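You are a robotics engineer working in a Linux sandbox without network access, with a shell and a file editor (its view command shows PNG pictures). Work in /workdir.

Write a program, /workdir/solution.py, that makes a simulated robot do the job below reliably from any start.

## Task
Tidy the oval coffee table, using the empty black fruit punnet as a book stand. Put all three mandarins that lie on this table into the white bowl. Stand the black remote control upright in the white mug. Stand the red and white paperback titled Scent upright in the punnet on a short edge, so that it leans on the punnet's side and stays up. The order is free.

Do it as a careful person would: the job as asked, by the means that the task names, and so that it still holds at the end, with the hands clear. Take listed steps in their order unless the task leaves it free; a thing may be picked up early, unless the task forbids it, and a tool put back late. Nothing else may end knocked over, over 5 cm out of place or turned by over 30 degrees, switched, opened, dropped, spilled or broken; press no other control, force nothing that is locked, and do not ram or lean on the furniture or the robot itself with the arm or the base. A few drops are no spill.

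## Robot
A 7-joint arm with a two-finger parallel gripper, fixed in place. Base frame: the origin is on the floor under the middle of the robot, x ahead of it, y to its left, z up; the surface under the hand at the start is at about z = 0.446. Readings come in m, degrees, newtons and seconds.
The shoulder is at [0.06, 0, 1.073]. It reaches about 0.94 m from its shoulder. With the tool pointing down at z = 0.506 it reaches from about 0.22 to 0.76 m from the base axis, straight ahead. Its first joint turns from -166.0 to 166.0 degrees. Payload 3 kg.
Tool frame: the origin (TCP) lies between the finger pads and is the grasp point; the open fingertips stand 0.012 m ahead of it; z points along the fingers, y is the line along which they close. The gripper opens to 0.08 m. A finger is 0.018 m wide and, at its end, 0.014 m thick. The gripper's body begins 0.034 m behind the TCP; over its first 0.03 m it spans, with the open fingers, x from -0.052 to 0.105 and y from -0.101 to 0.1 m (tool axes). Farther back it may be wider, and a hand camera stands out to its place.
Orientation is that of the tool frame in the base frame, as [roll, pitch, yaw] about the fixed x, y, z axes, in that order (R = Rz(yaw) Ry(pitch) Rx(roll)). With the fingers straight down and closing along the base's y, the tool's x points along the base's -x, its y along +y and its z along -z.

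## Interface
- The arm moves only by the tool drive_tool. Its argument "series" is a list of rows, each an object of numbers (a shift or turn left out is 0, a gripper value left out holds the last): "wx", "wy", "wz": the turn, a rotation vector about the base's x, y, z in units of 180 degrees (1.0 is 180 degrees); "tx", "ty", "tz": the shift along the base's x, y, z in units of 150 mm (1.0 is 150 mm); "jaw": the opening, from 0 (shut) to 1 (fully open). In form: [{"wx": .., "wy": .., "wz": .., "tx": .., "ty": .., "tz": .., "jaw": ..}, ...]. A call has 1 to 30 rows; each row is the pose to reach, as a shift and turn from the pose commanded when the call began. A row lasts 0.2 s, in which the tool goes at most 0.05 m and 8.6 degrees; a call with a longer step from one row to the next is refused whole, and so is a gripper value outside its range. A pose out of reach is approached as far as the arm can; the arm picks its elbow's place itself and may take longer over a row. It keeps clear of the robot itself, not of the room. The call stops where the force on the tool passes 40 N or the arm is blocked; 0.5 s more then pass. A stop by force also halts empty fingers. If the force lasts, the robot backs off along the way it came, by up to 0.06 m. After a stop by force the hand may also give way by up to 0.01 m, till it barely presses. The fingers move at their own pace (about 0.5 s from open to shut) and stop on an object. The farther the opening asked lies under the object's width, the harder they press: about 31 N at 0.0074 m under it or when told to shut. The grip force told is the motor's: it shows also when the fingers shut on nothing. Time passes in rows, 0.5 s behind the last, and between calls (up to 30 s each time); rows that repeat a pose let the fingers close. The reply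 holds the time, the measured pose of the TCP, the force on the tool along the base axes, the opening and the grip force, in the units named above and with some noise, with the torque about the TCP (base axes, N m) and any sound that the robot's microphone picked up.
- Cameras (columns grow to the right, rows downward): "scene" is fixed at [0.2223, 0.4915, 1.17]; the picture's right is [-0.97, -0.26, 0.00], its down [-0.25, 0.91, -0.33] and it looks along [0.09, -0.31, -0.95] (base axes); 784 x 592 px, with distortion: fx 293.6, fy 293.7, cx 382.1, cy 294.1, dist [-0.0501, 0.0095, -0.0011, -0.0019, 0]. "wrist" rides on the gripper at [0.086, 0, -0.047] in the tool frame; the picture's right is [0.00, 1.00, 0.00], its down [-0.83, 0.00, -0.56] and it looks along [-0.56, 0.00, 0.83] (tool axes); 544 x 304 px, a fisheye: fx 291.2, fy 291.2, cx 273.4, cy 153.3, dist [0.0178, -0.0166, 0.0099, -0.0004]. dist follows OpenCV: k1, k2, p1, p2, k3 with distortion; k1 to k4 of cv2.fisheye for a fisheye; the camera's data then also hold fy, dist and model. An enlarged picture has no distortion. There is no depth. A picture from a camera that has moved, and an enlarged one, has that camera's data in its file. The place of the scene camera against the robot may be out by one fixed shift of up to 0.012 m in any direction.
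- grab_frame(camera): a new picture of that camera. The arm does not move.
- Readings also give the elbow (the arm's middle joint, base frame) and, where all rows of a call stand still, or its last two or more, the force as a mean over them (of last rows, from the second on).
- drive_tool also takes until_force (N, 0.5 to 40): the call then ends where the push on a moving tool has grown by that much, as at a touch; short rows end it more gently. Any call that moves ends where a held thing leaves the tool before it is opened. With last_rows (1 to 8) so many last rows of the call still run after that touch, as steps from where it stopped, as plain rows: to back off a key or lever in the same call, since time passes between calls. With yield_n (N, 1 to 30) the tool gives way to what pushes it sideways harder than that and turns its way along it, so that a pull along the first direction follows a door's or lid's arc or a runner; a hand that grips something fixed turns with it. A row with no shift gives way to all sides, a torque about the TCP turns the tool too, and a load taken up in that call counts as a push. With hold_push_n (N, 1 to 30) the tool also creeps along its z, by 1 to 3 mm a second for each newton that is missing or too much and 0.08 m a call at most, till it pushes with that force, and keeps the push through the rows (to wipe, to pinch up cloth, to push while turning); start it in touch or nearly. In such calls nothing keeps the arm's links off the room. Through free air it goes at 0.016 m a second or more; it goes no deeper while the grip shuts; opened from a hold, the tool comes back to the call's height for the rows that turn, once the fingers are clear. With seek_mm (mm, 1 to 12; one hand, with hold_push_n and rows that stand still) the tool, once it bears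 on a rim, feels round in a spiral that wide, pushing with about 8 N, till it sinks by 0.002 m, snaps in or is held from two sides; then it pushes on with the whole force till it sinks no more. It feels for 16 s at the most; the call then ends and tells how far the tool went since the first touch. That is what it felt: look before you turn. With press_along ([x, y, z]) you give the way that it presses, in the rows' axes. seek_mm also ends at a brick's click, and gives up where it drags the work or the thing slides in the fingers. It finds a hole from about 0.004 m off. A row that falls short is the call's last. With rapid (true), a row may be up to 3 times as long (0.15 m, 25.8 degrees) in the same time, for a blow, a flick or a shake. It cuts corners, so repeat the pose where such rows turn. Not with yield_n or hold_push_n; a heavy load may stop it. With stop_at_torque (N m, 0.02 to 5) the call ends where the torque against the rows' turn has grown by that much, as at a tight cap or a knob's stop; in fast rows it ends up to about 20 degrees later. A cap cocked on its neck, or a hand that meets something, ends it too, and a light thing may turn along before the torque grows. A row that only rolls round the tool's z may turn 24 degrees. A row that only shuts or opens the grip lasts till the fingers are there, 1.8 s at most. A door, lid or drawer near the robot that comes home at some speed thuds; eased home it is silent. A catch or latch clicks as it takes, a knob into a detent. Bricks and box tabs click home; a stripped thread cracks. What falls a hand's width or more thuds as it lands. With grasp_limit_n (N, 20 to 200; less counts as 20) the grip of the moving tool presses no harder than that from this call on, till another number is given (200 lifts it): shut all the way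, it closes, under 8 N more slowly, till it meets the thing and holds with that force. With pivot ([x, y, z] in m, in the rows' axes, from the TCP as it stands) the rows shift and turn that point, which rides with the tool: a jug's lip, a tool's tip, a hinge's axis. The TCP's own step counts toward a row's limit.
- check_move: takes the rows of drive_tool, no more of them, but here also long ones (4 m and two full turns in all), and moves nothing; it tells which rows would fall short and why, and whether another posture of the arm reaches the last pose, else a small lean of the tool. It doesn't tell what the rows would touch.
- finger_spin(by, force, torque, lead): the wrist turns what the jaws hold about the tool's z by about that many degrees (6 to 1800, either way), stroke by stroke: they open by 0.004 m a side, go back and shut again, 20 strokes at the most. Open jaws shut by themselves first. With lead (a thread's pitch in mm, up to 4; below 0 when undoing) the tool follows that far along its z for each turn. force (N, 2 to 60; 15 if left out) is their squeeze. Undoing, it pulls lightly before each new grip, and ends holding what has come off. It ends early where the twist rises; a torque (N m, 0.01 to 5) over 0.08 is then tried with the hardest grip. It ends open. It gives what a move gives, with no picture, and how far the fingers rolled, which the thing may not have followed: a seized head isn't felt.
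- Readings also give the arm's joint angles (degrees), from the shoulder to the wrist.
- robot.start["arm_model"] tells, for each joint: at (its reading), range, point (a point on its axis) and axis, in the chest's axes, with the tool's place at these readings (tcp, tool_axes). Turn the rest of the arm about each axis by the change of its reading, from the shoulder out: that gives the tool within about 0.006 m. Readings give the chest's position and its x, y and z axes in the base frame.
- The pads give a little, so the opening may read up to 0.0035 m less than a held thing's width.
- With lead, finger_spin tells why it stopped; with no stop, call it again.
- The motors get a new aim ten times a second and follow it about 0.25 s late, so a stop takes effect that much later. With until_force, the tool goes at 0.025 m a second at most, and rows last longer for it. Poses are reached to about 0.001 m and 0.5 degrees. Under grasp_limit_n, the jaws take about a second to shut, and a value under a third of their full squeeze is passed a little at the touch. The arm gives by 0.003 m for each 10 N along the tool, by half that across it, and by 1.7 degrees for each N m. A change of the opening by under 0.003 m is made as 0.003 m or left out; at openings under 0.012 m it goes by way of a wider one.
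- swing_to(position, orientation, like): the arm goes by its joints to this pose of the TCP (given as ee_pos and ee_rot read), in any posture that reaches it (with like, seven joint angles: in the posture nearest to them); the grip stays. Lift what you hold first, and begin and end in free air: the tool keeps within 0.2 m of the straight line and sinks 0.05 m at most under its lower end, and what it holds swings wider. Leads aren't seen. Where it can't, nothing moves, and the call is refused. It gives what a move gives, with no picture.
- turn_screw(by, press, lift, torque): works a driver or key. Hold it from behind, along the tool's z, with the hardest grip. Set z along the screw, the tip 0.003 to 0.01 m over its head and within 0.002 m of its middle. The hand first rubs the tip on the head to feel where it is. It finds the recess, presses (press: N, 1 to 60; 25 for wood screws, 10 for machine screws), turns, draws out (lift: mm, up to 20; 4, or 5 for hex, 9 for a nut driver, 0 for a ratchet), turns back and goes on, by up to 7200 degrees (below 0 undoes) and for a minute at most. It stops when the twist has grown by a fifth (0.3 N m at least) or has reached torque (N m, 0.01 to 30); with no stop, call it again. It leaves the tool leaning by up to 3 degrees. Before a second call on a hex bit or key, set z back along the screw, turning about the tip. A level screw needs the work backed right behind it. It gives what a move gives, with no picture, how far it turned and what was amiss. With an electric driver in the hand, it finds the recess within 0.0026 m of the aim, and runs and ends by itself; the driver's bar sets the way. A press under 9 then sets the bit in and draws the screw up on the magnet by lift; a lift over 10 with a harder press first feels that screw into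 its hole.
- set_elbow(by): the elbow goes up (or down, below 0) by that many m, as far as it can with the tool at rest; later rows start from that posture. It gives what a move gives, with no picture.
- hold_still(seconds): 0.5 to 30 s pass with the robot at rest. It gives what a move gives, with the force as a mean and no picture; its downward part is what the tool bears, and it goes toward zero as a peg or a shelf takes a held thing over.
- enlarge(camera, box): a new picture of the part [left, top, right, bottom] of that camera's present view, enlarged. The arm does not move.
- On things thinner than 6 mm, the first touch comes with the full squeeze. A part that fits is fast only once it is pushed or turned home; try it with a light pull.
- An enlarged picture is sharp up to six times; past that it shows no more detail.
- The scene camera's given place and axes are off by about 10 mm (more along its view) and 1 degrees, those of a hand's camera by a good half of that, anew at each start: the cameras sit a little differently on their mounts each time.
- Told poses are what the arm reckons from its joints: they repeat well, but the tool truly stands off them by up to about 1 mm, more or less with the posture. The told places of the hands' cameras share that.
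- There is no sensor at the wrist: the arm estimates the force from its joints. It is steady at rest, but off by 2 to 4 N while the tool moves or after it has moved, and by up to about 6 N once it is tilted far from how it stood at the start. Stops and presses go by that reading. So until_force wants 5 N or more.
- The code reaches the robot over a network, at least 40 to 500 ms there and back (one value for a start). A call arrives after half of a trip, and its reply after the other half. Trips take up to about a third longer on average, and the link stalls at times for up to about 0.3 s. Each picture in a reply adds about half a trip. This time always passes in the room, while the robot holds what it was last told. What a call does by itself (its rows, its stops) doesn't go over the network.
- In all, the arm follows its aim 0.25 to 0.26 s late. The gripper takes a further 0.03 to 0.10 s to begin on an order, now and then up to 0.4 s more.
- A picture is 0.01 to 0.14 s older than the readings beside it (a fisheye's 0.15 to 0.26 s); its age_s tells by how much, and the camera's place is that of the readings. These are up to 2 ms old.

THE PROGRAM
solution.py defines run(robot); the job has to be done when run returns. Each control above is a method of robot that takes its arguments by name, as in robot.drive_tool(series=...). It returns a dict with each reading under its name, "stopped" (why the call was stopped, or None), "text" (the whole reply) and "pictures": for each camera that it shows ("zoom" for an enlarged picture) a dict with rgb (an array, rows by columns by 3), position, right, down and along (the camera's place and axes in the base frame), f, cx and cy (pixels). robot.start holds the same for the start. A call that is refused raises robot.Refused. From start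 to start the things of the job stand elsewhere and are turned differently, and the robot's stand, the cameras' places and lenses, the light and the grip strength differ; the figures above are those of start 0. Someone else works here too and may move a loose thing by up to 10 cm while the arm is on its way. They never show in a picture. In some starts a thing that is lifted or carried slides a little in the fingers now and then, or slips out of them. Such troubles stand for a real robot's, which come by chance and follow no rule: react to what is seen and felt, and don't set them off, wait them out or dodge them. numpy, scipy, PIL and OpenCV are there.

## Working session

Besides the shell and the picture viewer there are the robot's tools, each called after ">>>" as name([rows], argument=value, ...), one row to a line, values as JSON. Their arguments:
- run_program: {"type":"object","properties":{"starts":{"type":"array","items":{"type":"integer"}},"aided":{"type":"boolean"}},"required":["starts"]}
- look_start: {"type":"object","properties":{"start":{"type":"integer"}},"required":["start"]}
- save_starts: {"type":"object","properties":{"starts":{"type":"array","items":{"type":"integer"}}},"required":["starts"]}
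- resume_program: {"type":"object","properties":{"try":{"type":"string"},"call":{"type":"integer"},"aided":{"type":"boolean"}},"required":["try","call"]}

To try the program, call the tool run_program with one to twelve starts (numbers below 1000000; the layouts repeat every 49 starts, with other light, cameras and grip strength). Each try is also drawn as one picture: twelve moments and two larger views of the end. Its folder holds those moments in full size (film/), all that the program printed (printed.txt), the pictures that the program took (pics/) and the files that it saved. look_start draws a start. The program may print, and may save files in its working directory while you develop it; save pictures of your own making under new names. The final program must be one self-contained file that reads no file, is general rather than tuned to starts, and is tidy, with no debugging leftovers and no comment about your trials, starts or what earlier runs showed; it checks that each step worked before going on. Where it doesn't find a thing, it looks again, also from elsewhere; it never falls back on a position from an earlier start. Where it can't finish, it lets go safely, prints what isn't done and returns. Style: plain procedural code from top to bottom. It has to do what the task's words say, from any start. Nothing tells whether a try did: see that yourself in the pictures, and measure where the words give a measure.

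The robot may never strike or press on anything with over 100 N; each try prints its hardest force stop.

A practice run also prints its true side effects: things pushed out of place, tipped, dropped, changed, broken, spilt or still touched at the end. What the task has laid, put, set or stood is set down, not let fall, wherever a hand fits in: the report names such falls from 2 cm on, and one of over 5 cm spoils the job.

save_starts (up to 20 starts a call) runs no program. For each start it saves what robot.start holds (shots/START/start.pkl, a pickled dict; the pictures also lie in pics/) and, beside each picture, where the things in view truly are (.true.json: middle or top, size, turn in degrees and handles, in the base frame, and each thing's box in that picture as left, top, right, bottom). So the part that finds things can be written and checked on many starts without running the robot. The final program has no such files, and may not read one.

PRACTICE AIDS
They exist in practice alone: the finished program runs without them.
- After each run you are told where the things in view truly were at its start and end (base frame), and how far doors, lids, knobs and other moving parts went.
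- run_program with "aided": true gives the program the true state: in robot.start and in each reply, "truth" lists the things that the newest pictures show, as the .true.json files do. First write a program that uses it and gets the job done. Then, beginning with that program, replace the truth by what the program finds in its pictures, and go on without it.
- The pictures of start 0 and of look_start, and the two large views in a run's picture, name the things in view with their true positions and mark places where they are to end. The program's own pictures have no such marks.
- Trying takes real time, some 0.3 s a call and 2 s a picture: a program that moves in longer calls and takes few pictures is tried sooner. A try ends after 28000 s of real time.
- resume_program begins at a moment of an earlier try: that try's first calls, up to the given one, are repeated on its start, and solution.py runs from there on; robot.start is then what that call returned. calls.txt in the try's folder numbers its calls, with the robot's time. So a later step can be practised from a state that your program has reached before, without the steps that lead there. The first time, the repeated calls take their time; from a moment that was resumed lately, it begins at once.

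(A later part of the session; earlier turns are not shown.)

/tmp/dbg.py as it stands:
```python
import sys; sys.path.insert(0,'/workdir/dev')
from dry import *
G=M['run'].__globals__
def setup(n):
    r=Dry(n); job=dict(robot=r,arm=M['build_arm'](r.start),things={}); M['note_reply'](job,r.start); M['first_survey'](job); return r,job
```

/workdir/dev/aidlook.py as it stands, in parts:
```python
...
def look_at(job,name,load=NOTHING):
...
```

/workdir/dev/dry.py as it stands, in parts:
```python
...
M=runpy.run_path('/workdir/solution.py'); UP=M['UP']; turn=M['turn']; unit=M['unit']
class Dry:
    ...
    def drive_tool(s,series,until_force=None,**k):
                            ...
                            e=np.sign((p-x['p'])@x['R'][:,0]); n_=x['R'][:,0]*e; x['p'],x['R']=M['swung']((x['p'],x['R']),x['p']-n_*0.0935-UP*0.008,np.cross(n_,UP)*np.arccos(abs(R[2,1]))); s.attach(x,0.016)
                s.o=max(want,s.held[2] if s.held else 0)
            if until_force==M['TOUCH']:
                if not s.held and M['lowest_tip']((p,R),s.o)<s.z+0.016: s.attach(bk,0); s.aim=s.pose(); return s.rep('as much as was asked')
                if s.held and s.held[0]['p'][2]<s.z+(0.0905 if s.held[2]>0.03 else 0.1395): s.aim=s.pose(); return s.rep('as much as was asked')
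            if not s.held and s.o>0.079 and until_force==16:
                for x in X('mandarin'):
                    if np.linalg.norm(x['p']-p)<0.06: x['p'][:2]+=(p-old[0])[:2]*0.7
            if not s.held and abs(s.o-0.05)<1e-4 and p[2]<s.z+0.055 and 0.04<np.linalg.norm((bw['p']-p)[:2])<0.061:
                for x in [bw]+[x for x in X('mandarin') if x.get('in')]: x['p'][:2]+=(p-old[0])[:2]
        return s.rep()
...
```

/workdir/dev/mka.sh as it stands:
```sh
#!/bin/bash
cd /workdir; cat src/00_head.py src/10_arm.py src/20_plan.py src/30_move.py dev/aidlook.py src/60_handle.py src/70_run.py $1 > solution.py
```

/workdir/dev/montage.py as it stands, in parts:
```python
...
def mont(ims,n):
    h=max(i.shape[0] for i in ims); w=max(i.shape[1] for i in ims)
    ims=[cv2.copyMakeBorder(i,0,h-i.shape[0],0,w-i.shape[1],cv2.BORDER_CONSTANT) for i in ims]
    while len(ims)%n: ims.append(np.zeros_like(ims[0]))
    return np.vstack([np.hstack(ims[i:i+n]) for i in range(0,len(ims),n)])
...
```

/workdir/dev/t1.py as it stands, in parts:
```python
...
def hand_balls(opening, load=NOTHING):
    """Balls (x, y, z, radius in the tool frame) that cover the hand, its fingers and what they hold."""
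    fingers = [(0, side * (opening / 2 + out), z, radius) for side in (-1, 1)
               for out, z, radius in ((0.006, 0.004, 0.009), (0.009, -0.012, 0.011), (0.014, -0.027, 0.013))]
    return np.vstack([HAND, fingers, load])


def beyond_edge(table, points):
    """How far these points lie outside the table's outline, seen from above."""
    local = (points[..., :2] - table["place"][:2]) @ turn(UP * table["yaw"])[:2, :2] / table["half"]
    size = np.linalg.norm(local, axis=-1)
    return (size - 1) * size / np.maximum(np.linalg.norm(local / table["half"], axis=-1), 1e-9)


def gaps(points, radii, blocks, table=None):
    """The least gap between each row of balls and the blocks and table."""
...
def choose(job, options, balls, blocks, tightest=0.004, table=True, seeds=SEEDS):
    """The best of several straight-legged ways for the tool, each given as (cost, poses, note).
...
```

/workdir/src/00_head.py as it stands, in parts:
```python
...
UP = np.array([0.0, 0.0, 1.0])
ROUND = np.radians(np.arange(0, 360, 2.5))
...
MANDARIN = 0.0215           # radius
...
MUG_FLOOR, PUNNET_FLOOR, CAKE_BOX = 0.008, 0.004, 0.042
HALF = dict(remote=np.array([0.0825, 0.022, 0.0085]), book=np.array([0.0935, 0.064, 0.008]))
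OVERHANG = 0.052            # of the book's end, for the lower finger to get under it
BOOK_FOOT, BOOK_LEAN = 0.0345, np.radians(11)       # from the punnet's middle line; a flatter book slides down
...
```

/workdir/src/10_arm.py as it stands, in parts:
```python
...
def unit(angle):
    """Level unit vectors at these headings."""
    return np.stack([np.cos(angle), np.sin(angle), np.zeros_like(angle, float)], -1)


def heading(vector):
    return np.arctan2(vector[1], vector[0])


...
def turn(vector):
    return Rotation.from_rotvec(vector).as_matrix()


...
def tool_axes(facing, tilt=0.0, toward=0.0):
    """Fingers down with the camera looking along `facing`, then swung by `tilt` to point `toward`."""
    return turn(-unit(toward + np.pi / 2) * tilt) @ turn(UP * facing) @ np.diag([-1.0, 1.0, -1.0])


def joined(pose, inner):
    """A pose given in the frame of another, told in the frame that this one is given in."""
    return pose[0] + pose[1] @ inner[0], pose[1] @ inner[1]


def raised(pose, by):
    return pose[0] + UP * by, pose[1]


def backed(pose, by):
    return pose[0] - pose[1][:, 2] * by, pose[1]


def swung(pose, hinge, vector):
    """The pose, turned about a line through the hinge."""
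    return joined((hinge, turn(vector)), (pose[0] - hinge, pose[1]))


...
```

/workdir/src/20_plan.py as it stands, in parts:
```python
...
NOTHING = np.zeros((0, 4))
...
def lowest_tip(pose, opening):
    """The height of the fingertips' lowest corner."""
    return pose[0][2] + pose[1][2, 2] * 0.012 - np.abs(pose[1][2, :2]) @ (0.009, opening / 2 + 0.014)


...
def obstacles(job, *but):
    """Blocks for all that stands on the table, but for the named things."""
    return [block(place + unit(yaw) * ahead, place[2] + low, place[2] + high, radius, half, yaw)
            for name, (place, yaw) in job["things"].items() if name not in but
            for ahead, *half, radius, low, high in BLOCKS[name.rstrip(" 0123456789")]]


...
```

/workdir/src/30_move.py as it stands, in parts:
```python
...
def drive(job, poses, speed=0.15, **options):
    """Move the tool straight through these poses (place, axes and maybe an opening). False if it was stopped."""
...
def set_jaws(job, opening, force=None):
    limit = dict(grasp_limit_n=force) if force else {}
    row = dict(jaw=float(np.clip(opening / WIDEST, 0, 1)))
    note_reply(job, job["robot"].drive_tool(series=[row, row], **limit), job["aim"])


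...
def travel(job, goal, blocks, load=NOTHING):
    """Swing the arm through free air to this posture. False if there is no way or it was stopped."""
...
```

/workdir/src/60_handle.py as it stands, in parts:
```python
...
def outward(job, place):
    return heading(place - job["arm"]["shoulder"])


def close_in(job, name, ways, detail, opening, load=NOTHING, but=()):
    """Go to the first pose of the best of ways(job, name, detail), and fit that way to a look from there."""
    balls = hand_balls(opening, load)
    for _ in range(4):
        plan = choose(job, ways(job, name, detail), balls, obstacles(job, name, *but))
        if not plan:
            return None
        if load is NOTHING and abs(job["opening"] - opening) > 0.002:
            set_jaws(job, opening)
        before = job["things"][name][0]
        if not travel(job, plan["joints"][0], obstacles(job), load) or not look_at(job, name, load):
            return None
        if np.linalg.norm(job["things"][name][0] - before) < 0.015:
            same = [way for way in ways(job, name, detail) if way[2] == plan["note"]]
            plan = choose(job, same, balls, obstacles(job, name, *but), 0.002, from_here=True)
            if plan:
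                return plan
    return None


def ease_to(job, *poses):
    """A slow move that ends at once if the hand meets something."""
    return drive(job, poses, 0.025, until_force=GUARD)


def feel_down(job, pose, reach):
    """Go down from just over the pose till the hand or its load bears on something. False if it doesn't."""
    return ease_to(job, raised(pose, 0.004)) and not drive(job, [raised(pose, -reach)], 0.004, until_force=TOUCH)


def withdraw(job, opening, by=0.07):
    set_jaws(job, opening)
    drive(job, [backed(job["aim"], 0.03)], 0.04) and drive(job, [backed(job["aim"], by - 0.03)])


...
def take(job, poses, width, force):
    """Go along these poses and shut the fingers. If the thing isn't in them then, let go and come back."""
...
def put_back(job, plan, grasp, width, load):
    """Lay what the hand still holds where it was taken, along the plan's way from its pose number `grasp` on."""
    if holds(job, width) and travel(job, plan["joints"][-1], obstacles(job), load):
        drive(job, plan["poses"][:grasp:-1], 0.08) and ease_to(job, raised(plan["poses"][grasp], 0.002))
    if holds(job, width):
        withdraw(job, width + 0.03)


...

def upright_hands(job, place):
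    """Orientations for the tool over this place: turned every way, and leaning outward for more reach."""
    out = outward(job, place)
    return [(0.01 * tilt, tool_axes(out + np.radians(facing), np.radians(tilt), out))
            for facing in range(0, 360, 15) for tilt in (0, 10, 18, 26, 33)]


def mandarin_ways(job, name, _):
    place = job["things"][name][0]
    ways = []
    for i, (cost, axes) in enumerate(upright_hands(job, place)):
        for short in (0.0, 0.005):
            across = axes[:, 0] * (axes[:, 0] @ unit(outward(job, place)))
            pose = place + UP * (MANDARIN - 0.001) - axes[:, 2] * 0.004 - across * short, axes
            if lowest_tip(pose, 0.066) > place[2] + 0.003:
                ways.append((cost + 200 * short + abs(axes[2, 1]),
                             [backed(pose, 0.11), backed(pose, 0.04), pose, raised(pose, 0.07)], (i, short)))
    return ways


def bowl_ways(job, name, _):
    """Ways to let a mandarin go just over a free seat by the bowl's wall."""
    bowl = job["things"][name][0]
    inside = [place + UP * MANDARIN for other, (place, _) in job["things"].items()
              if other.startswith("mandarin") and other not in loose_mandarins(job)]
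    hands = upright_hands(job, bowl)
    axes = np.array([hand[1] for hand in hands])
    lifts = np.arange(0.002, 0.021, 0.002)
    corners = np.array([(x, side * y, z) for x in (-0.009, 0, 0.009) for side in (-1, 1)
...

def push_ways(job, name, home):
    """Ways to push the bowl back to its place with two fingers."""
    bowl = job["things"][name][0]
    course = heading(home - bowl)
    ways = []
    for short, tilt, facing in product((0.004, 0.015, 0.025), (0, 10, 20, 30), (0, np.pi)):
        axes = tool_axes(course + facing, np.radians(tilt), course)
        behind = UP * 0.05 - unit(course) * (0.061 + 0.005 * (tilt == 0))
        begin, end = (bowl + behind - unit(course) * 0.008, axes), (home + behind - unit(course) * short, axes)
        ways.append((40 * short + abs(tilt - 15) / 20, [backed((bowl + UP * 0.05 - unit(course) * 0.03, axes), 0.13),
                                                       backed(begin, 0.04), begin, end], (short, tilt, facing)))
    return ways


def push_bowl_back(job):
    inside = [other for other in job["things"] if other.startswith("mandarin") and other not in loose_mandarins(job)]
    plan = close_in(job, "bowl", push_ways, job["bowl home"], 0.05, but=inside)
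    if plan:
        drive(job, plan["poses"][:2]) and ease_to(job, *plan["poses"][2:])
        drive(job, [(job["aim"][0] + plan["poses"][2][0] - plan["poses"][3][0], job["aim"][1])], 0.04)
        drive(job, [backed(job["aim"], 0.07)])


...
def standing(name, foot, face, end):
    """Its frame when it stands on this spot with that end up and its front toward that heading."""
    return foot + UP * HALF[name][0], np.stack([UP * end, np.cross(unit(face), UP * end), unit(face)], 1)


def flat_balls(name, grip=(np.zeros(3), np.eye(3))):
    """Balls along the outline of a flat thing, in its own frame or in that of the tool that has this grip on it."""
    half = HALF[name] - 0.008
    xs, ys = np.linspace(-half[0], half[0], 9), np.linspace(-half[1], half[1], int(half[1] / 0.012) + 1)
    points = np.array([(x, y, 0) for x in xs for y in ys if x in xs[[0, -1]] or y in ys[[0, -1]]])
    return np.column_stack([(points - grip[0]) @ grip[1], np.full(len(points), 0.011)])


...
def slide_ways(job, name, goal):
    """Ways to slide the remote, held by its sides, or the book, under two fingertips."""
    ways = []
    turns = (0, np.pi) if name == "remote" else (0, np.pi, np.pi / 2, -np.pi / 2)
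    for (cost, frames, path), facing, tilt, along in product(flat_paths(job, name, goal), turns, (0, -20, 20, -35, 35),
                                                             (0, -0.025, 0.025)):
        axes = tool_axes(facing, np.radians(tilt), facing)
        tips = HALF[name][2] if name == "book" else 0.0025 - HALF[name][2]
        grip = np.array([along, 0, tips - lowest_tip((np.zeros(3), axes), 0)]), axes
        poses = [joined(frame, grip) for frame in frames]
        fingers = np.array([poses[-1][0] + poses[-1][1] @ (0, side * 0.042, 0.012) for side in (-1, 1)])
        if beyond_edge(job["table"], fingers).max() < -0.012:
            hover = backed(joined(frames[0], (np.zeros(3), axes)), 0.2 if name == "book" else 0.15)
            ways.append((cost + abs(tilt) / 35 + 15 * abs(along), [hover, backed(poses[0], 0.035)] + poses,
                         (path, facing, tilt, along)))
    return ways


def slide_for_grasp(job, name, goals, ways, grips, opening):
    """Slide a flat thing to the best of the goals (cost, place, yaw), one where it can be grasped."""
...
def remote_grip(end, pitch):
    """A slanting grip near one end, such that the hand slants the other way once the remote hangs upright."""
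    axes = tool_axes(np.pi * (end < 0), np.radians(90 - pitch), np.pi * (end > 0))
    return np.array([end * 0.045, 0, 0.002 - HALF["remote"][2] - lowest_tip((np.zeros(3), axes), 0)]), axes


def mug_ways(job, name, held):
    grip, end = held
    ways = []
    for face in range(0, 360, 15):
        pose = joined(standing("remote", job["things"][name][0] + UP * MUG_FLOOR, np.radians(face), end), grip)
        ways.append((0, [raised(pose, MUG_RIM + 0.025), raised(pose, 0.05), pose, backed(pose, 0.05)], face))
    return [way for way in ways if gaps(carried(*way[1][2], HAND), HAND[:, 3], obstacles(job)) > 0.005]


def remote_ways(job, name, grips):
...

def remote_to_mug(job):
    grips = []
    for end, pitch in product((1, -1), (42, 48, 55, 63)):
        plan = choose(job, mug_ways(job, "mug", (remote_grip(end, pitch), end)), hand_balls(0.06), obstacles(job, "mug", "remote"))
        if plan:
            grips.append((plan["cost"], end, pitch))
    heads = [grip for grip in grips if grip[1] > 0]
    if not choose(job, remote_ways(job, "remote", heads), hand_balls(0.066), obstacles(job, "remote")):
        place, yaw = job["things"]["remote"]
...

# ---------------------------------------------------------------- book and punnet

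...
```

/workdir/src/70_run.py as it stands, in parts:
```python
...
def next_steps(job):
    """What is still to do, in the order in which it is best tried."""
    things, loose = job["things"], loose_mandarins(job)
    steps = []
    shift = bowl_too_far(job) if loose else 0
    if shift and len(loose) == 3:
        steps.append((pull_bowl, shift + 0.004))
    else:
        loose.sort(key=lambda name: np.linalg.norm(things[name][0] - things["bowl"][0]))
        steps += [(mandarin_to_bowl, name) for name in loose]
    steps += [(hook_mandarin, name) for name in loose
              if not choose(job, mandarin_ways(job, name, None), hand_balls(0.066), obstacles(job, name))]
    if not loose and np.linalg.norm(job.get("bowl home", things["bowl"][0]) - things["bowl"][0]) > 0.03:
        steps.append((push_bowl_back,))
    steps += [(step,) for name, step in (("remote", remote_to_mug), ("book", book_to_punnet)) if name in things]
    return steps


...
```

```bash
cd /workdir; python - <<'E'
s=open('src/60_handle.py').read()
old=s[s.index('def upright_hands'):s.index('def bowl_ways')]
new='''def upright_hands(job, place):
    """Orientations for the tool over this place: turned every way, and leaning for more reach or room."""
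    out = outward(job, place)
    leans = [(tilt, 0) for tilt in (0, 10, 18, 26, 33)] + list(product((20, 35, 50), (-100, -65, -30, 30, 65, 100)))
    return [(0.01 * tilt + 0.4 * (aside != 0), tool_axes(out + np.radians(facing), np.radians(tilt), out + np.radians(aside)))
            for facing in range(0, 360, 15) for tilt, aside in leans]


def mandarin_ways(job, name, _):
    place = job["things"][name][0]
    ways = []
    for i, (cost, axes) in enumerate(upright_hands(job, place)):
        for short in (0.0, 0.005):
            across = axes[:, 0] * (axes[:, 0] @ unit(outward(job, place)))
            pose = place + UP * (MANDARIN - 0.001) - axes[:, 2] * 0.004 - across * short, axes
            if lowest_tip(pose, 0.066) > place[2] + 0.003:
                ways.append((cost + 200 * short + abs(axes[2, 1]),
                             [backed(pose, 0.11), backed(pose, 0.04), pose, backed(raised(pose, 0.02), 0.06)], (i, short)))
    return ways


'''
s=s.replace(old,new)
open('src/60_handle.py','w').write(s)
E
bash dev/mka.sh; cd /tmp; export OMP_NUM_THREADS=1 OPENBLAS_NUM_THREADS=1; python - <<'E'
exec(open('/tmp/dbg.py').read())
for n in (0,1,8,14,32,33,41,48):
    r,job=setup(n); th=job['things']; S=job['arm']['shoulder']; o=[]
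    for name in M['loose_mandarins'](job):
        t=time.time(); p=M['choose'](job,M['mandarin_ways'](job,name,None),M['hand_balls'](0.066),M['obstacles'](job,name))
        o.append('%.3f %s %.1fs'%(np.linalg.norm((th[name][0]-S)[:2]),p and '%d c%.2f room %.3f gap %.3f'%(p['note'][0]%23,p['cost'],p['room'],p['gap']),time.time()-t))
    print(n,o)
E
(timeout 100 python /workdir/dev/dry.py 20 2>&1 | sed -n 14,24p | cut -c1-250) ; (timeout 100 python /workdir/dev/dry.py 18 25 2>&1 | grep -A1 -E "pull|push" | cut -c1-220 | head -20)
```

```text
0 ['0.635 0 c0.45 room 0.072 gap 0.028 0.4s', '0.697 None 0.2s', '0.428 0 c0.26 room 0.072 gap 0.044 0.4s']
1 ['0.549 0 c0.27 room 0.072 gap 0.026 0.3s', '0.701 None 0.1s', '0.388 0 c0.28 room 0.069 gap 0.057 0.3s']
  no overview 0.38 False
8 ['0.713 None 0.1s', '0.622 0 c0.22 room 0.089 gap 0.029 0.4s', '0.445 0 c0.23 room 0.080 gap 0.039 0.4s']
14 ['0.688 7 c2.02 room 0.062 gap 0.025 0.2s', '0.583 19 c2.38 room 0.045 gap 0.012 0.1s', '0.338 0 c0.30 room 0.072 gap 0.057 0.4s']
32 ['0.671 3 c3.78 room 0.021 gap 0.009 0.1s', '0.645 0 c1.06 room 0.049 gap 0.025 0.3s', '0.562 0 c0.20 room 0.074 gap 0.041 0.4s']
33 ['0.684 None 0.1s', '0.534 0 c0.27 room 0.081 gap 0.040 0.3s', '0.472 0 c0.28 room 0.072 gap 0.046 0.4s']
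41 ['0.570 0 c0.55 room 0.061 gap 0.028 0.2s', '0.649 None 0.1s', '0.317 0 c0.35 room 0.062 gap 0.041 0.3s']
48 ['0.594 0 c0.18 room 0.074 gap 0.057 0.4s', '0.634 18 c2.47 room 0.062 gap 0.012 0.1s', '0.350 0 c0.34 room 0.075 gap 0.033 0.3s']
   state {'0': [6, 24, 39], '1': [-8, -14, 27], '2': [-32, 8, 57]} [('e bowl', [0.567, 0.478], 37, 0), ('remote', [0.321, 0.56], 61, 0), ('erback', [0.437, 0.241], 47, 0)]
STEP push_bowl_back [] 123
   state {'0': [6, 24, 39], '1': [-9, -14, 27], '2': [-32, 8, 57]} [('e bowl', [0.602, 0.511], 37, 0), ('remote', [0.321, 0.56], 61, 0), ('erback', [0.437, 0.241], 47, 0)]
STEP remote_to_mug [] 143
STEP book_to_punnet [] 143
   state {'0': [6, 24, 39], '1': [-9, -14, 27], '2': [-32, 8, 57]} [('e bowl', [0.602, 0.511], 37, 0), ('remote', [0.321, 0.56], 61, 0), ('erback', [0.358, 0.105], 66, 0)]
STEP remote_to_mug [] 169
STEP book_to_punnet [] 169
   in hand paperback [-0. -0. 75.] 90 0 0.016
   state {'0': [6, 24, 39], '1': [-9, -14, 27], '2': [-32, 8, 57]} [('e bowl', [0.602, 0.511], 37, 0), ('remote', [0.321, 0.56], 61, 0), ('erback', [0.12, 0.649], 155, 79)]
STEP remote_to_mug [] 220
STEP pull_bowl [np.float64(0.052000000000000005)] 18
   state {'0': [-278, -8, 20], '1': [-70, -90, 20], '2': [-381, -100, 20]} [('e bowl', [0.703, 0.262], -37, 0), ('remote', [0.453, 0.127], -129, 0), ('erback', [0.531, -0.031], -132, 0)]
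--
STEP push_bowl_back [] 121
STEP remote_to_mug [] 121
--
STEP push_bowl_back [] 156
STEP book_to_punnet [] 156
--
STEP push_bowl_back [] 196
STEP book_to_punnet [] 196
--
STEP push_bowl_back [] 241
LEFT ['push_bowl_back'] []
18 18s T241 
STEP pull_bowl [np.float64(0.07600000000000001)] 18
   state {'0': [-8, -97, 20], '1': [49, -242, 20], '2': [-111, -202, 20]} [('e bowl', [0.621, 0.434], -100, 0), ('remote', [0.423, 0.334], 74, 0), ('erback', [0.552, 0.12], -130, 0)]
--
STEP push_bowl_back [] 126
STEP remote_to_mug [] 126
```

```bash
cd /tmp; export OMP_NUM_THREADS=1 OPENBLAS_NUM_THREADS=1; cp /tmp/dbg.py /workdir/dev/dbg.py; cat >> /workdir/dev/dbg.py <<'E'
def plot(job,label=''):
    t=job['table']; im=np.full((330,520,3),255,np.uint8); R=turn(UP*t['yaw'])
    def px(p): q=(np.asarray(p)-t['place'])@R; return np.int32(np.stack([260-q[...,0]*400,150+q[...,1]*400],-1))
    cv2.polylines(im,[px(M['edge_points'](t)[0])],True,(0,0,0))
    S=job['arm']['shoulder']
    for r in (0.69,): cv2.polylines(im,[px(S+unit(M['ROUND'])*r)],True,(0,180,0))
    for x,y,yaw,hx,hy,rad,lo,hi in M['obstacles'](job):
        u=unit(M['ROUND']); P=(np.sign(u+1e-9)*[hx,hy,0]+u*rad)@turn(UP*yaw).T+[x,y,0]
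        cv2.polylines(im,[px(P)],True,(0,0,255) if hi-t['place'][2]>0.2 else (200,80,0))
    cv2.putText(im,str(label),(5,20),0,0.7,(0,0,0),2); return im[::-1,::-1] if 0 else im
E
python - <<'E'
exec(open('/workdir/dev/dbg.py').read())
cv2.imwrite('/workdir/view/a.png',mont([plot(setup(n)[1],n) for n in (33,41,18,25,20,24,4,47,26)],3))
E
```

```text
(no output)
```

View /workdir/view/a.png

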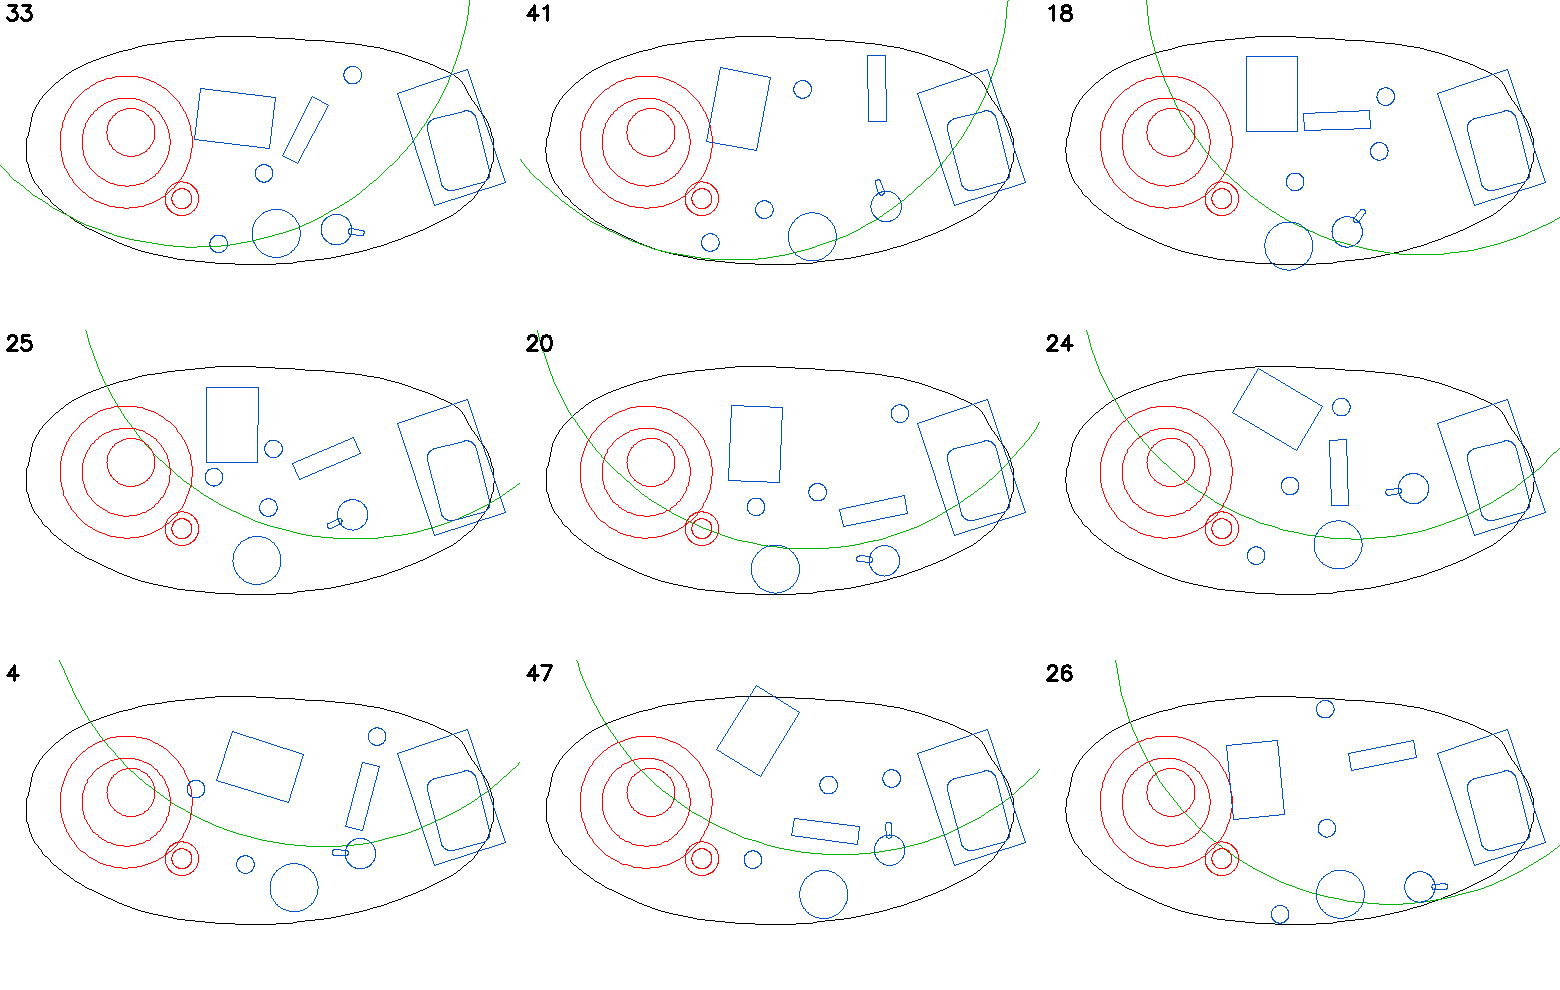

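```bash
cd /workdir; python - <<'E'
s=open('src/60_handle.py').read()
old=s[s.index('def push_ways'):s.index('def push_bowl_back')]
new='''def push_ways(job, name, home):
    """Ways to push the bowl back to its place, with the edges of both fingers or with the back of one."""
    bowl = job["things"][name][0]
    course = heading(home - bowl)
    ways = []
    for short, tilt, facing in product((0.004, 0.015, 0.025), (10, 20, 30), (0, 90, 180, 270)):
        axes = tool_axes(course + np.radians(facing), np.radians(tilt), course)
        finger = axes[:, 1] * np.round(axes[:, 1] @ unit(course)) * 0.032
        behind = UP * 0.052 - unit(course) * 0.066 - finger
        begin, end = (bowl + behind - unit(course) * 0.008, axes), (home + behind - unit(course) * short, axes)
        hover = backed((bowl + UP * 0.05 - unit(course) * 0.03, axes), 0.13)
        ways.append((40 * short + abs(tilt - 15) / 20 + facing % 180 / 120, [hover, backed(begin, 0.04), begin, end],
                     (short, tilt, facing)))
    return ways


'''
s=s.replace(old,new)
s=s.replace("(0, -0.025, 0.025)):","(0, -0.025, 0.025, -0.055, 0.055)[:5 if name == \"remote\" else 3]):")
old=s[s.index('def remote_to_mug'):s.index('# ---------------------------------------------------------------- book and punnet')]
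new='''def pick_remote(job, target, ways, *details):
    """Take up the remote in a grip that suits these ways to the target. None if it was only turned, or not got."""
    grips = []
    for end, pitch in product((1, -1), (42, 48, 55, 63)):
        plan = choose(job, ways(job, target, (end, pitch, *details)), hand_balls(0.06), obstacles(job, target, "remote"))
        if plan:
            grips.append((plan["cost"], end, pitch))
    liked = [grip for grip in grips if grip[1] > 0 or target != "mug"]
    if liked and not choose(job, remote_ways(job, "remote", liked), hand_balls(0.066), obstacles(job, "remote")):
        place, yaw = job["things"]["remote"]
        spots = [place] + [place + unit(angle) * far for far in (0.04, 0.08, 0.13, 0.19) for angle in ROUND[::16]]
        goals = [(0, spot, yaw + angle) for spot in spots if beyond_edge(job["table"], spot) < -0.07 for angle in ROUND[::8]]
        calls = job["reply"]
        slide_for_grasp(job, "remote", goals, remote_ways, sorted(liked)[:2], 0.066)
        if job["reply"] is not calls:
            return None
        liked = grips
    pick = close_in(job, "remote", remote_ways, liked, 0.066)
    if not pick or not take(job, pick["poses"][:3], REMOTE_WIDTH, 200):
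        return None
    del job["things"]["remote"]
    drive(job, pick["poses"][3:], 0.06)
    return dict(pick, load=flat_balls("remote", remote_grip(*pick["note"])))


def remote_to_mug(job):
    pick = pick_remote(job, "mug", mug_ways)
    if not pick:
        return
    plan = close_in(job, "mug", mug_ways, pick["note"], REMOTE_WIDTH, pick["load"])
    if plan and drive(job, plan["poses"][:1]):
        feel_down(job, plan["poses"][2], 0.008)
        if job["pose"][0][2] < plan["poses"][2][0][2] + 0.03:
            return withdraw(job, 0.064, 0.09)
        drive(job, plan["poses"][:1], 0.06)
    put_back(job, pick, 2, REMOTE_WIDTH, pick["load"])


def rake_moves(job, name):
    """For each free course, the shortest roll after which the fingers get at the mandarin with room to spare."""
    place, blocks = job["things"][name][0], obstacles(job, name)
    moves = []
    for course in outward(job, place) + np.radians(np.arange(80, 281, 20)):
        for far in (0.04, 0.07, 0.1, 0.13, 0.17):
            path = place + unit(course) * np.linspace(0.02, far + 0.02, 9)[:, None]
            if gaps(path + UP * MANDARIN, MANDARIN, blocks) < 0.008 or beyond_edge(job["table"], path[-1]) > -0.05:
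                continue
            there = dict(job, things={**job["things"], name: (place + unit(course) * far, 0.0)})
            if choose(job, mandarin_ways(there, name, None)[::7], hand_balls(0.066), blocks, 0.01):
                moves.append((course, far + 0.015))
                break
    return moves


def rake_ways(job, name, held):
    """Ways to roll a mandarin along with the flat of the remote's free end."""
    end, pitch, moves = held
    place = job["things"][name][0]
    ways = []
    for (course, far), front, lean, aside in product(moves, (0, np.pi), (0, 12), (0, -20, 20, -40, 40, -60, 60)):
        foot = place - unit(course) * (MANDARIN + HALF["remote"][2] + 0.008)
        frame = standing("remote", foot, course + front, end)
        frame = swung(frame, foot + UP * 0.018, unit(course) * np.radians(aside))
        frame = swung(frame, place + UP * MANDARIN, unit(course + np.pi / 2) * np.radians(lean))
        frame = raised(frame, place[2] + 0.004 - frame[0][2] + np.abs(frame[1][2]) @ HALF["remote"])
        behind = joined(frame, remote_grip(end, pitch))
        rolled = [(behind[0] + unit(course) * (far + 0.008) * share, behind[1]) for share in (0.5, 1)]
        ways.append((8 * far + lean / 20 + abs(aside) / 40,
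                     [raised(behind, 0.08), raised(behind, 0.045), behind, *rolled, raised(rolled[1], 0.07)],
                     (course, front, lean, aside)))
    return ways


def rake_mandarin(job, name):
    """Bring a mandarin that the fingers can't get at into their reach, with the remote to lengthen them."""
    moves = rake_moves(job, name)
    pick = pick_remote(job, name, rake_ways, moves)
    if not pick:
        return
    plan = close_in(job, name, rake_ways, (*pick["note"], moves), REMOTE_WIDTH, pick["load"])
    if plan and drive(job, plan["poses"][:2], 0.08):
        ease_to(job, *plan["poses"][2:5])
        drive(job, [raised(job["aim"], 0.07)], 0.06)
        job["things"][name] = job["things"][name][0] + (job["aim"][0] - plan["poses"][2][0]) * (1, 1, 0), 0.0
    put_back(job, pick, 2, REMOTE_WIDTH, pick["load"])


'''
s=s.replace(old,new)
s=s.replace('''    grip, end = held
    ways = []
    for face in range(0, 360, 15):
        pose = joined(standing("remote", job["things"][name][0] + UP * MUG_FLOOR, np.radians(face), end), grip)''','''    ways = []
    for face in range(0, 360, 15):
        pose = joined(standing("remote", job["things"][name][0] + UP * MUG_FLOOR, np.radians(face), held[0]), remote_grip(*held))''')
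open('src/60_handle.py','w').write(s)
s=open('src/00_head.py').read()
s=s.replace("OVERHANG = 0.052","REMOTE_WIDTH = 2 * HALF[\"remote\"][1]\nOVERHANG = 0.052")
open('src/00_head.py','w').write(s)
s=open('src/70_run.py').read()
s=s.replace('''    steps += [(hook_mandarin, name) for name in loose
              if not choose(job, mandarin_ways(job, name, None), hand_balls(0.066), obstacles(job, name))]
''','''    for name in loose:
        if not choose(job, mandarin_ways(job, name, None), hand_balls(0.066), obstacles(job, name)):
            steps += [(hook_mandarin, name)] + [(rake_mandarin, name)] * ("remote" in things)
''')
open('src/70_run.py','w').write(s)
s=open('dev/dry.py').read()
s=s.replace('''            if not s.held and abs(s.o-0.05)<1e-4 and p[2]<s.z+0.055 and 0.04<np.linalg.norm((bw['p']-p)[:2])<0.061:''','''            if s.held and s.held[2]==0.044:
                r_=s.held[0]; tip=r_['p']+r_['R'][:,1]*0.07*np.sign(-r_['R'][2,1])
                for x in X('mandarin'):
                    if np.linalg.norm(x['p']-tip)<0.034: x['p'][:2]+=(p-old[0])[:2]
            if not s.held and abs(s.o-0.05)<1e-4 and p[2]<s.z+0.055 and until_force and 0.04<np.linalg.norm((bw['p']-p)[:2])<0.068+0.031*(abs(R[2,1])>0.1):''')
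open('dev/dry.py','w').write(s)
E
bash dev/mka.sh; cat > dev/dryall.sh <<'E'
#!/bin/bash
cd /tmp; export OMP_NUM_THREADS=1 OPENBLAS_NUM_THREADS=1
echo "$@" | tr ' ' '\n' | xargs -P2 -I{} timeout 200 python /workdir/dev/dry.py -q {} 2>&1 | sort -n | cut -c1-230
E
bash dev/dryall.sh 4 18 20 24 25 26 33 41 47 48 9 28
```

```text
4 30s T343 pulll mandl mandl 14 mandl mandl 6 mandl hookn raken mandl hookn raken mandl 6 pushk remog bookt bookt LEFT [] []
9 22s T282 pulll mandl 18 mandl 14 mandl 9 pushk remog remog bookt bookt LEFT [] []
18 18s T262 pulll mandl 14 mandl 19 mandl 9 pushk remog bookt bookt LEFT [] []
20 70s T459 pulll mandl 14 mandl 12 mandl 4 pushk remog remog remog remog remog remog remog remog remog remog remog remog remog remog remog remog remog remog remog remog LEFT ['remote_to_mug', 'book_to_punnet'] []
24 26s T294 mandl 14 mandl mandl 6 mandl hookn raken mandl hookn raken mandl 10 remog bookt bookt LEFT [] []
25 17s T249 pulll mandl 14 mandl 14 mandl 8 pushk remog pushk bookt pushk bookt pushk LEFT ['push_bowl_back'] []
26 22s T277 mandl mandl 14 mandl mandl 12 mandl hookn raken mandl 8 remog bookt bookt LEFT [] []
28 22s T284 pulll mandl 14 mandl 14 mandl 9 pushk remog remog bookt bookt LEFT [] []
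33 19s T248 mandl mandl 16 mandl mandl 8 mandl hookn raken mandl 6 remog bookt bookt LEFT [] []
41 19s T258 mandl 14 mandl mandl 16 mandl hookn raken mandl 2 remog bookt bookt LEFT [] []
47 25s T282 pulll hookn pulll hookn pulll remog pulll mandl 16 mandl 9 mandl 11 pushk bookt bookt LEFT [] []
48 19s T269 pulll mandl 14 mandl 10 mandl 6 pushk remog bookt bookt LEFT [] []
```

```bash
cd /tmp; export OMP_NUM_THREADS=1 OPENBLAS_NUM_THREADS=1; cat >> /workdir/dev/dbg.py <<'E'
def trace():
    oc=G['close_in']
    def ci(job,name,ways,*a,**k):
        p=oc(job,name,ways,*a,**k); print('  close_in',name,ways.__name__,p and (p['note'],'c%.2f slack %.2f room %.3f gap %.3f'%(p['cost'],p['slack'],p['room'],p['gap']))); return p
    G['close_in']=ci
E
python - <<'E'
exec(open('/workdir/dev/dbg.py').read()); trace()
r,job=setup(20)
for i in range(3):
    M['remote_to_mug'](job); M['survey'](job)
    if 'remote' not in job['things']: break
r,job=setup(25); M['pull_bowl'](job,M['bowl_too_far'](job)+0.004); M['survey'](job); th=job['things']
for n in [n for n in th if 'mand' in n]: del th[n]
W=M['push_ways'](job,'bowl',job['bowl home'])
for but in ('x','bottle','tulips','mug'):
    p=M['choose'](job,W,M['hand_balls'](0.05),M['obstacles'](job,'bowl',but)); print(but,p and p['note'])
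print(M['choose'](job,W,M['hand_balls'](0.05),[]), np.linalg.norm((job['bowl home']-job['arm']['shoulder'])[:2]),job['bowl home'])
E
```

```text
  close_in remote slide_ways None
  close_in remote slide_ways None
  close_in remote slide_ways None
  close_in remote slide_ways None
  close_in remote slide_ways None
  close_in remote slide_ways None
  close_in remote slide_ways None
  close_in remote slide_ways None
  close_in remote remote_ways None
   state {'0': [-205, -78, 20], '1': [-64, -150, 20], '2': [-489, -94, 20]} [('e bowl', [0.602, 0.511], 37, 0), ('remote', [0.321, 0.56], 61, 0), ('erback', [0.437, 0.241], 47, 0)]
  close_in remote slide_ways None
  close_in remote slide_ways None
  close_in remote slide_ways None
  close_in remote slide_ways None
  close_in remote slide_ways None
  close_in remote slide_ways None
  close_in remote slide_ways None
  close_in remote slide_ways None
  close_in remote remote_ways None
   state {'0': [-205, -78, 20], '1': [-64, -150, 20], '2': [-489, -94, 20]} [('e bowl', [0.602, 0.511], 37, 0), ('remote', [0.321, 0.56], 61, 0), ('erback', [0.437, 0.241], 47, 0)]
  close_in remote slide_ways None
  close_in remote slide_ways None
  close_in remote slide_ways None
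  close_in remote slide_ways None
  close_in remote slide_ways None
  close_in remote slide_ways None
  close_in remote slide_ways None
  close_in remote slide_ways None
  close_in remote remote_ways None
   state {'0': [-205, -78, 20], '1': [-64, -150, 20], '2': [-489, -94, 20]} [('e bowl', [0.602, 0.511], 37, 0), ('remote', [0.321, 0.56], 61, 0), ('erback', [0.437, 0.241], 47, 0)]
  close_in bowl pull_ways_at ((-40, 0, 12, 1, 0.024), 'c3.15 slack 0.00 room 0.067 gap 0.026')
   state {'0': [-8, -97, 20], '1': [49, -242, 20], '2': [-111, -202, 20]} [('e bowl', [0.621, 0.434], -100, 0), ('remote', [0.423, 0.334], 74, 0), ('erback', [0.552, 0.12], -130, 0)]
x None
bottle None
tulips None
mug (0.015, 20, 180)
{'cost': np.float64(2.0738952383577884), 'poses': [(array([0.547, 0.444, 0.624]), array([[ 0.932, -0.132,  0.339],
       [-0.124, -0.991, -0.045],
       [ 0.342,  0.   , -0.94 ]])), (array([0.534, 0.446, 0.542]), array([[ 0.932, -0.132,  0.339],
       [-0.124, -0.991, -0.045],
       [ 0.342,  0.   , -0.94 ]])), (array([0.548, 0.444, 0.504]), array([[ 0.932, -0.132,  0.339],
       [-0.124, -0.991, -0.045],
       [ 0.342,  0.   , -0.94 ]])), (array([0.639, 0.432, 0.504]), array([[ 0.932, -0.132,  0.339],
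       [-0.124, -0.991, -0.045],
       [ 0.342,  0.   , -0.94 ]]))], 'note': (0.015, 20, 180), 'joints': array([[ 0.677,  1.12 ,  0.045,  1.584, -1.002,  0.351, -1.381],
       [ 0.723,  1.343,  0.006,  1.395, -1.017,  0.315, -1.324],
       [ 0.696,  1.486,  0.025,  1.223, -0.987,  0.336, -1.389],
       [ 0.619,  1.702,  0.052,  0.802, -0.675,  0.464, -1.821]]), 'slack': np.float64(0.0), 'room': np.float64(0.061950499337890194), 'gap': np.float64(0.07867880806644878)} 0.7819987212265759 [0.719 0.421 0.452]
```

```bash
cd /workdir; python - <<'E'
s=open('src/60_handle.py').read()
old=s[s.index('def push_ways'):s.index('def push_bowl_back')]
new='''def push_ways(job, name, home):
    """Ways to push the bowl back to its place, with the edges of both fingers or with the back of one."""
    bowl = job["things"][name][0]
    ways = []
    for skew, short, tilt, facing in product((0, -12, 12, -24, 24), (0.004, 0.015, 0.025), (10, 20, 30), (0, 90, 180, 270)):
        course = heading(home - bowl) + np.radians(skew)
        goal = bowl + unit(course) * ((home - bowl) @ unit(course) - short)
        axes = tool_axes(course + np.radians(facing), np.radians(tilt), course)
        finger = axes[:, 1] * np.round(axes[:, 1] @ unit(course)) * 0.032
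        behind = UP * 0.052 - unit(course) * 0.066 - finger
        begin = bowl + behind - unit(course) * 0.008, axes
        hover = backed((bowl + UP * 0.05 - unit(course) * 0.03, axes), 0.13)
        ways.append((60 * np.linalg.norm(home - goal) + abs(tilt - 15) / 20 + facing % 180 / 120,
                     [hover, backed(begin, 0.04), begin, (goal + behind, axes)], (skew, short, tilt, facing)))
    return ways


'''
s=s.replace(old,new); open('src/60_handle.py','w').write(s)
E
bash dev/mka.sh; cd /tmp; export OMP_NUM_THREADS=1 OPENBLAS_NUM_THREADS=1; python - <<'E'
exec(open('/workdir/dev/dbg.py').read()); trace()
r,job=setup(25); M['pull_bowl'](job,M['bowl_too_far'](job)+0.004); M['survey'](job); th=job['things']
for n in [n for n in th if 'mand' in n]: del th[n]
M['push_bowl_back'](job); M['survey'](job)
r,job=setup(20); th=job['things']
W=M['slide_ways'](job,'remote',(th['remote'][0]-unit(M['outward'](job,th['remote'][0]))*0.08,th['remote'][1])); print(len(W))
for but in ('x','punnet','mug'):
    p=M['choose'](job,W,M['hand_balls'](0.07),M['obstacles'](job,'remote',but)); print(but,p and p['note'])
print(th['remote'],th['mug'],th['punnet'])
for e in (1,-1):
  for pitch in (42,48,55,63,75,90):
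    W=M['remote_ways'](job,'remote',[(0,e,pitch)]); p=M['choose'](job,W,M['hand_balls'](0.066),M['obstacles'](job,'remote')); print(e,pitch,p and 'c%.2f slack %.2f room %.3f gap %.3f'%(p['cost'],p['slack'],p['room'],p['gap']), p and np.degrees(p['joints'][[0,2]]).round())
E
```

```text
  close_in bowl pull_ways_at ((-40, 0, 12, 1, 0.024), 'c3.15 slack 0.00 room 0.067 gap 0.026')
   state {'0': [-8, -97, 20], '1': [49, -242, 20], '2': [-111, -202, 20]} [('e bowl', [0.621, 0.434], -100, 0), ('remote', [0.423, 0.334], 74, 0), ('erback', [0.552, 0.12], -130, 0)]
  close_in bowl push_ways ((24, 0.015, 10, 90), 'c4.58 slack 0.12 room 0.064 gap 0.015')
   state {'0': [-83, -119, 20], '1': [-26, -264, 20], '2': [-186, -224, 20]} [('e bowl', [0.696, 0.456], -100, 0), ('remote', [0.423, 0.334], 74, 0), ('erback', [0.552, 0.12], -130, 0)]
150
x None
punnet ((0, 0), 0, -20, 0.055)
mug ((0, 0), 3.141592653589793, 0, 0)
(array([0.321, 0.56 , 0.444]), np.float64(2.6354471705114375)) (array([0.381, 0.672, 0.444]), np.float64(-0.7853981633974483)) (array([0.072, 0.672, 0.486]), np.float64(-2.0245819323134224))
1 42 None None
1 48 None None
1 55 None None
1 63 None None
1 75 c1.75 slack 0.11 room 0.076 gap 0.008 [[ 63.  71.   9.  84. -45.  35. -45.]
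 [ 64.  91.   8.  63. -44.  35. -48.]]
1 90 None None
-1 42 None None
-1 48 None None
-1 55 None None
-1 63 None None
-1 75 None None
-1 90 None None
```

```bash
cd /tmp; export OMP_NUM_THREADS=1 OPENBLAS_NUM_THREADS=1; python - <<'E'
exec(open('/workdir/dev/dbg.py').read()); trace()
r,job=setup(20); th=job['things']
for n in [n for n in th if 'mand' in n]: del th[n]
f=lambda p:p and 'c%.2f slack %.2f room %.3f gap %.3f'%(p['cost'],p['slack'],p['room'],p['gap'])
for e in (1,-1):
  for pitch in (35,42,48,55,63,72):
    W=M['remote_ways'](job,'remote',[(0,e,pitch)]); 
    print(e,pitch,[(b,f(M['choose'](job,W,M['hand_balls'](0.066),M['obstacles'](job,'remote',b)))) for b in ('x','mug')],'| mug',f(M['choose'](job,M['mug_ways'](job,'mug',(e,pitch)),M['hand_balls'](0.06),M['obstacles'](job,'remote','mug'))))
W=M['remote_ways'](job,'remote',[(0,1,48)]); B=M['hand_balls'](0.066)
for p in W[0][1]:
    P=M['carried'](*p,B); g=M['gaps'](P[:,None],B[:,3:],M['obstacles'](job,'remote')); print(g.min(),B[g.argmin()])
E
```

```text
1 35 [('x', None), ('mug', None)] | mug c0.24 slack 0.22 room 0.090 gap 0.106
1 42 [('x', None), ('mug', None)] | mug c0.58 slack 0.21 room 0.051 gap 0.093
1 48 [('x', None), ('mug', None)] | mug c0.77 slack 0.20 room 0.044 gap 0.082
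1 55 [('x', None), ('mug', None)] | mug c1.04 slack 0.25 room 0.036 gap 0.070
1 63 [('x', None), ('mug', None)] | mug c1.14 slack 0.23 room 0.032 gap 0.057
1 72 [('x', 'c1.66 slack 0.10 room 0.073 gap 0.009'), ('mug', 'c1.19 slack 0.10 room 0.073 gap 0.017')] | mug c1.31 slack 0.18 room 0.030 gap 0.043
-1 35 [('x', None), ('mug', None)] | mug c0.24 slack 0.22 room 0.090 gap 0.106
-1 42 [('x', None), ('mug', None)] | mug c0.58 slack 0.21 room 0.051 gap 0.093
-1 48 [('x', None), ('mug', 'c1.18 slack 0.00 room 0.070 gap 0.025')] | mug c0.77 slack 0.20 room 0.044 gap 0.082
-1 55 [('x', None), ('mug', 'c0.84 slack 0.06 room 0.072 gap 0.035')] | mug c1.04 slack 0.25 room 0.036 gap 0.070
-1 63 [('x', None), ('mug', 'c0.62 slack 0.11 room 0.072 gap 0.040')] | mug c1.14 slack 0.23 room 0.032 gap 0.057
-1 72 [('x', None), ('mug', 'c0.53 slack 0.13 room 0.072 gap 0.044')] | mug c1.31 slack 0.18 room 0.030 gap 0.043
-0.007941721167394077 [-0.06   0.    -0.125  0.045]
-0.030982799153302834 [-0.06   0.    -0.125  0.045]
-0.017306762200448012 [-0.06   0.    -0.125  0.045]
-0.007595323639166082 [-0.06   0.    -0.125  0.045]
```

```bash
cd /workdir; python - <<'E'
s=open('src/60_handle.py').read()
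s=s.replace("product((1, -1), (42, 48, 55, 63))","product((1, -1), (42, 48, 55, 63, 72, 80))")
old=s[s.index('def close_in'):s.index('def ease_to')]
new='''def close_in(job, name, ways, detail, opening, load=NOTHING, but=()):
    """Go to the first pose of the best of ways(job, name, detail), and fit that way to a look from there."""
    balls, unfit = hand_balls(opening, load), []
    for _ in range(5):
        options = [way for way in ways(job, name, detail) if way[2] not in unfit]
        plan = choose(job, options, balls, obstacles(job, name, *but))
        if not plan:
            return None
        if load is NOTHING and abs(job["opening"] - opening) > 0.002:
            set_jaws(job, opening)
        before = job["things"][name][0]
        if not travel(job, plan["joints"][0], obstacles(job), load):
            unfit.append(plan["note"])
        elif not look_at(job, name, load):
            return None
        elif np.linalg.norm(job["things"][name][0] - before) < 0.015:
            unfit.append(plan["note"])
            options = [way for way in ways(job, name, detail) if way[2] == plan["note"]]
            plan = choose(job, options, balls, obstacles(job, name, *but), 0.002, from_here=True)
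            if plan:
                return plan
    return None


'''
s=s.replace(old,new); open('src/60_handle.py','w').write(s)
E
bash dev/mka.sh; (bash dev/dryall.sh $(seq 0 48) > /tmp/dall.txt 2>&1 &)
```

```text
(no output)
```

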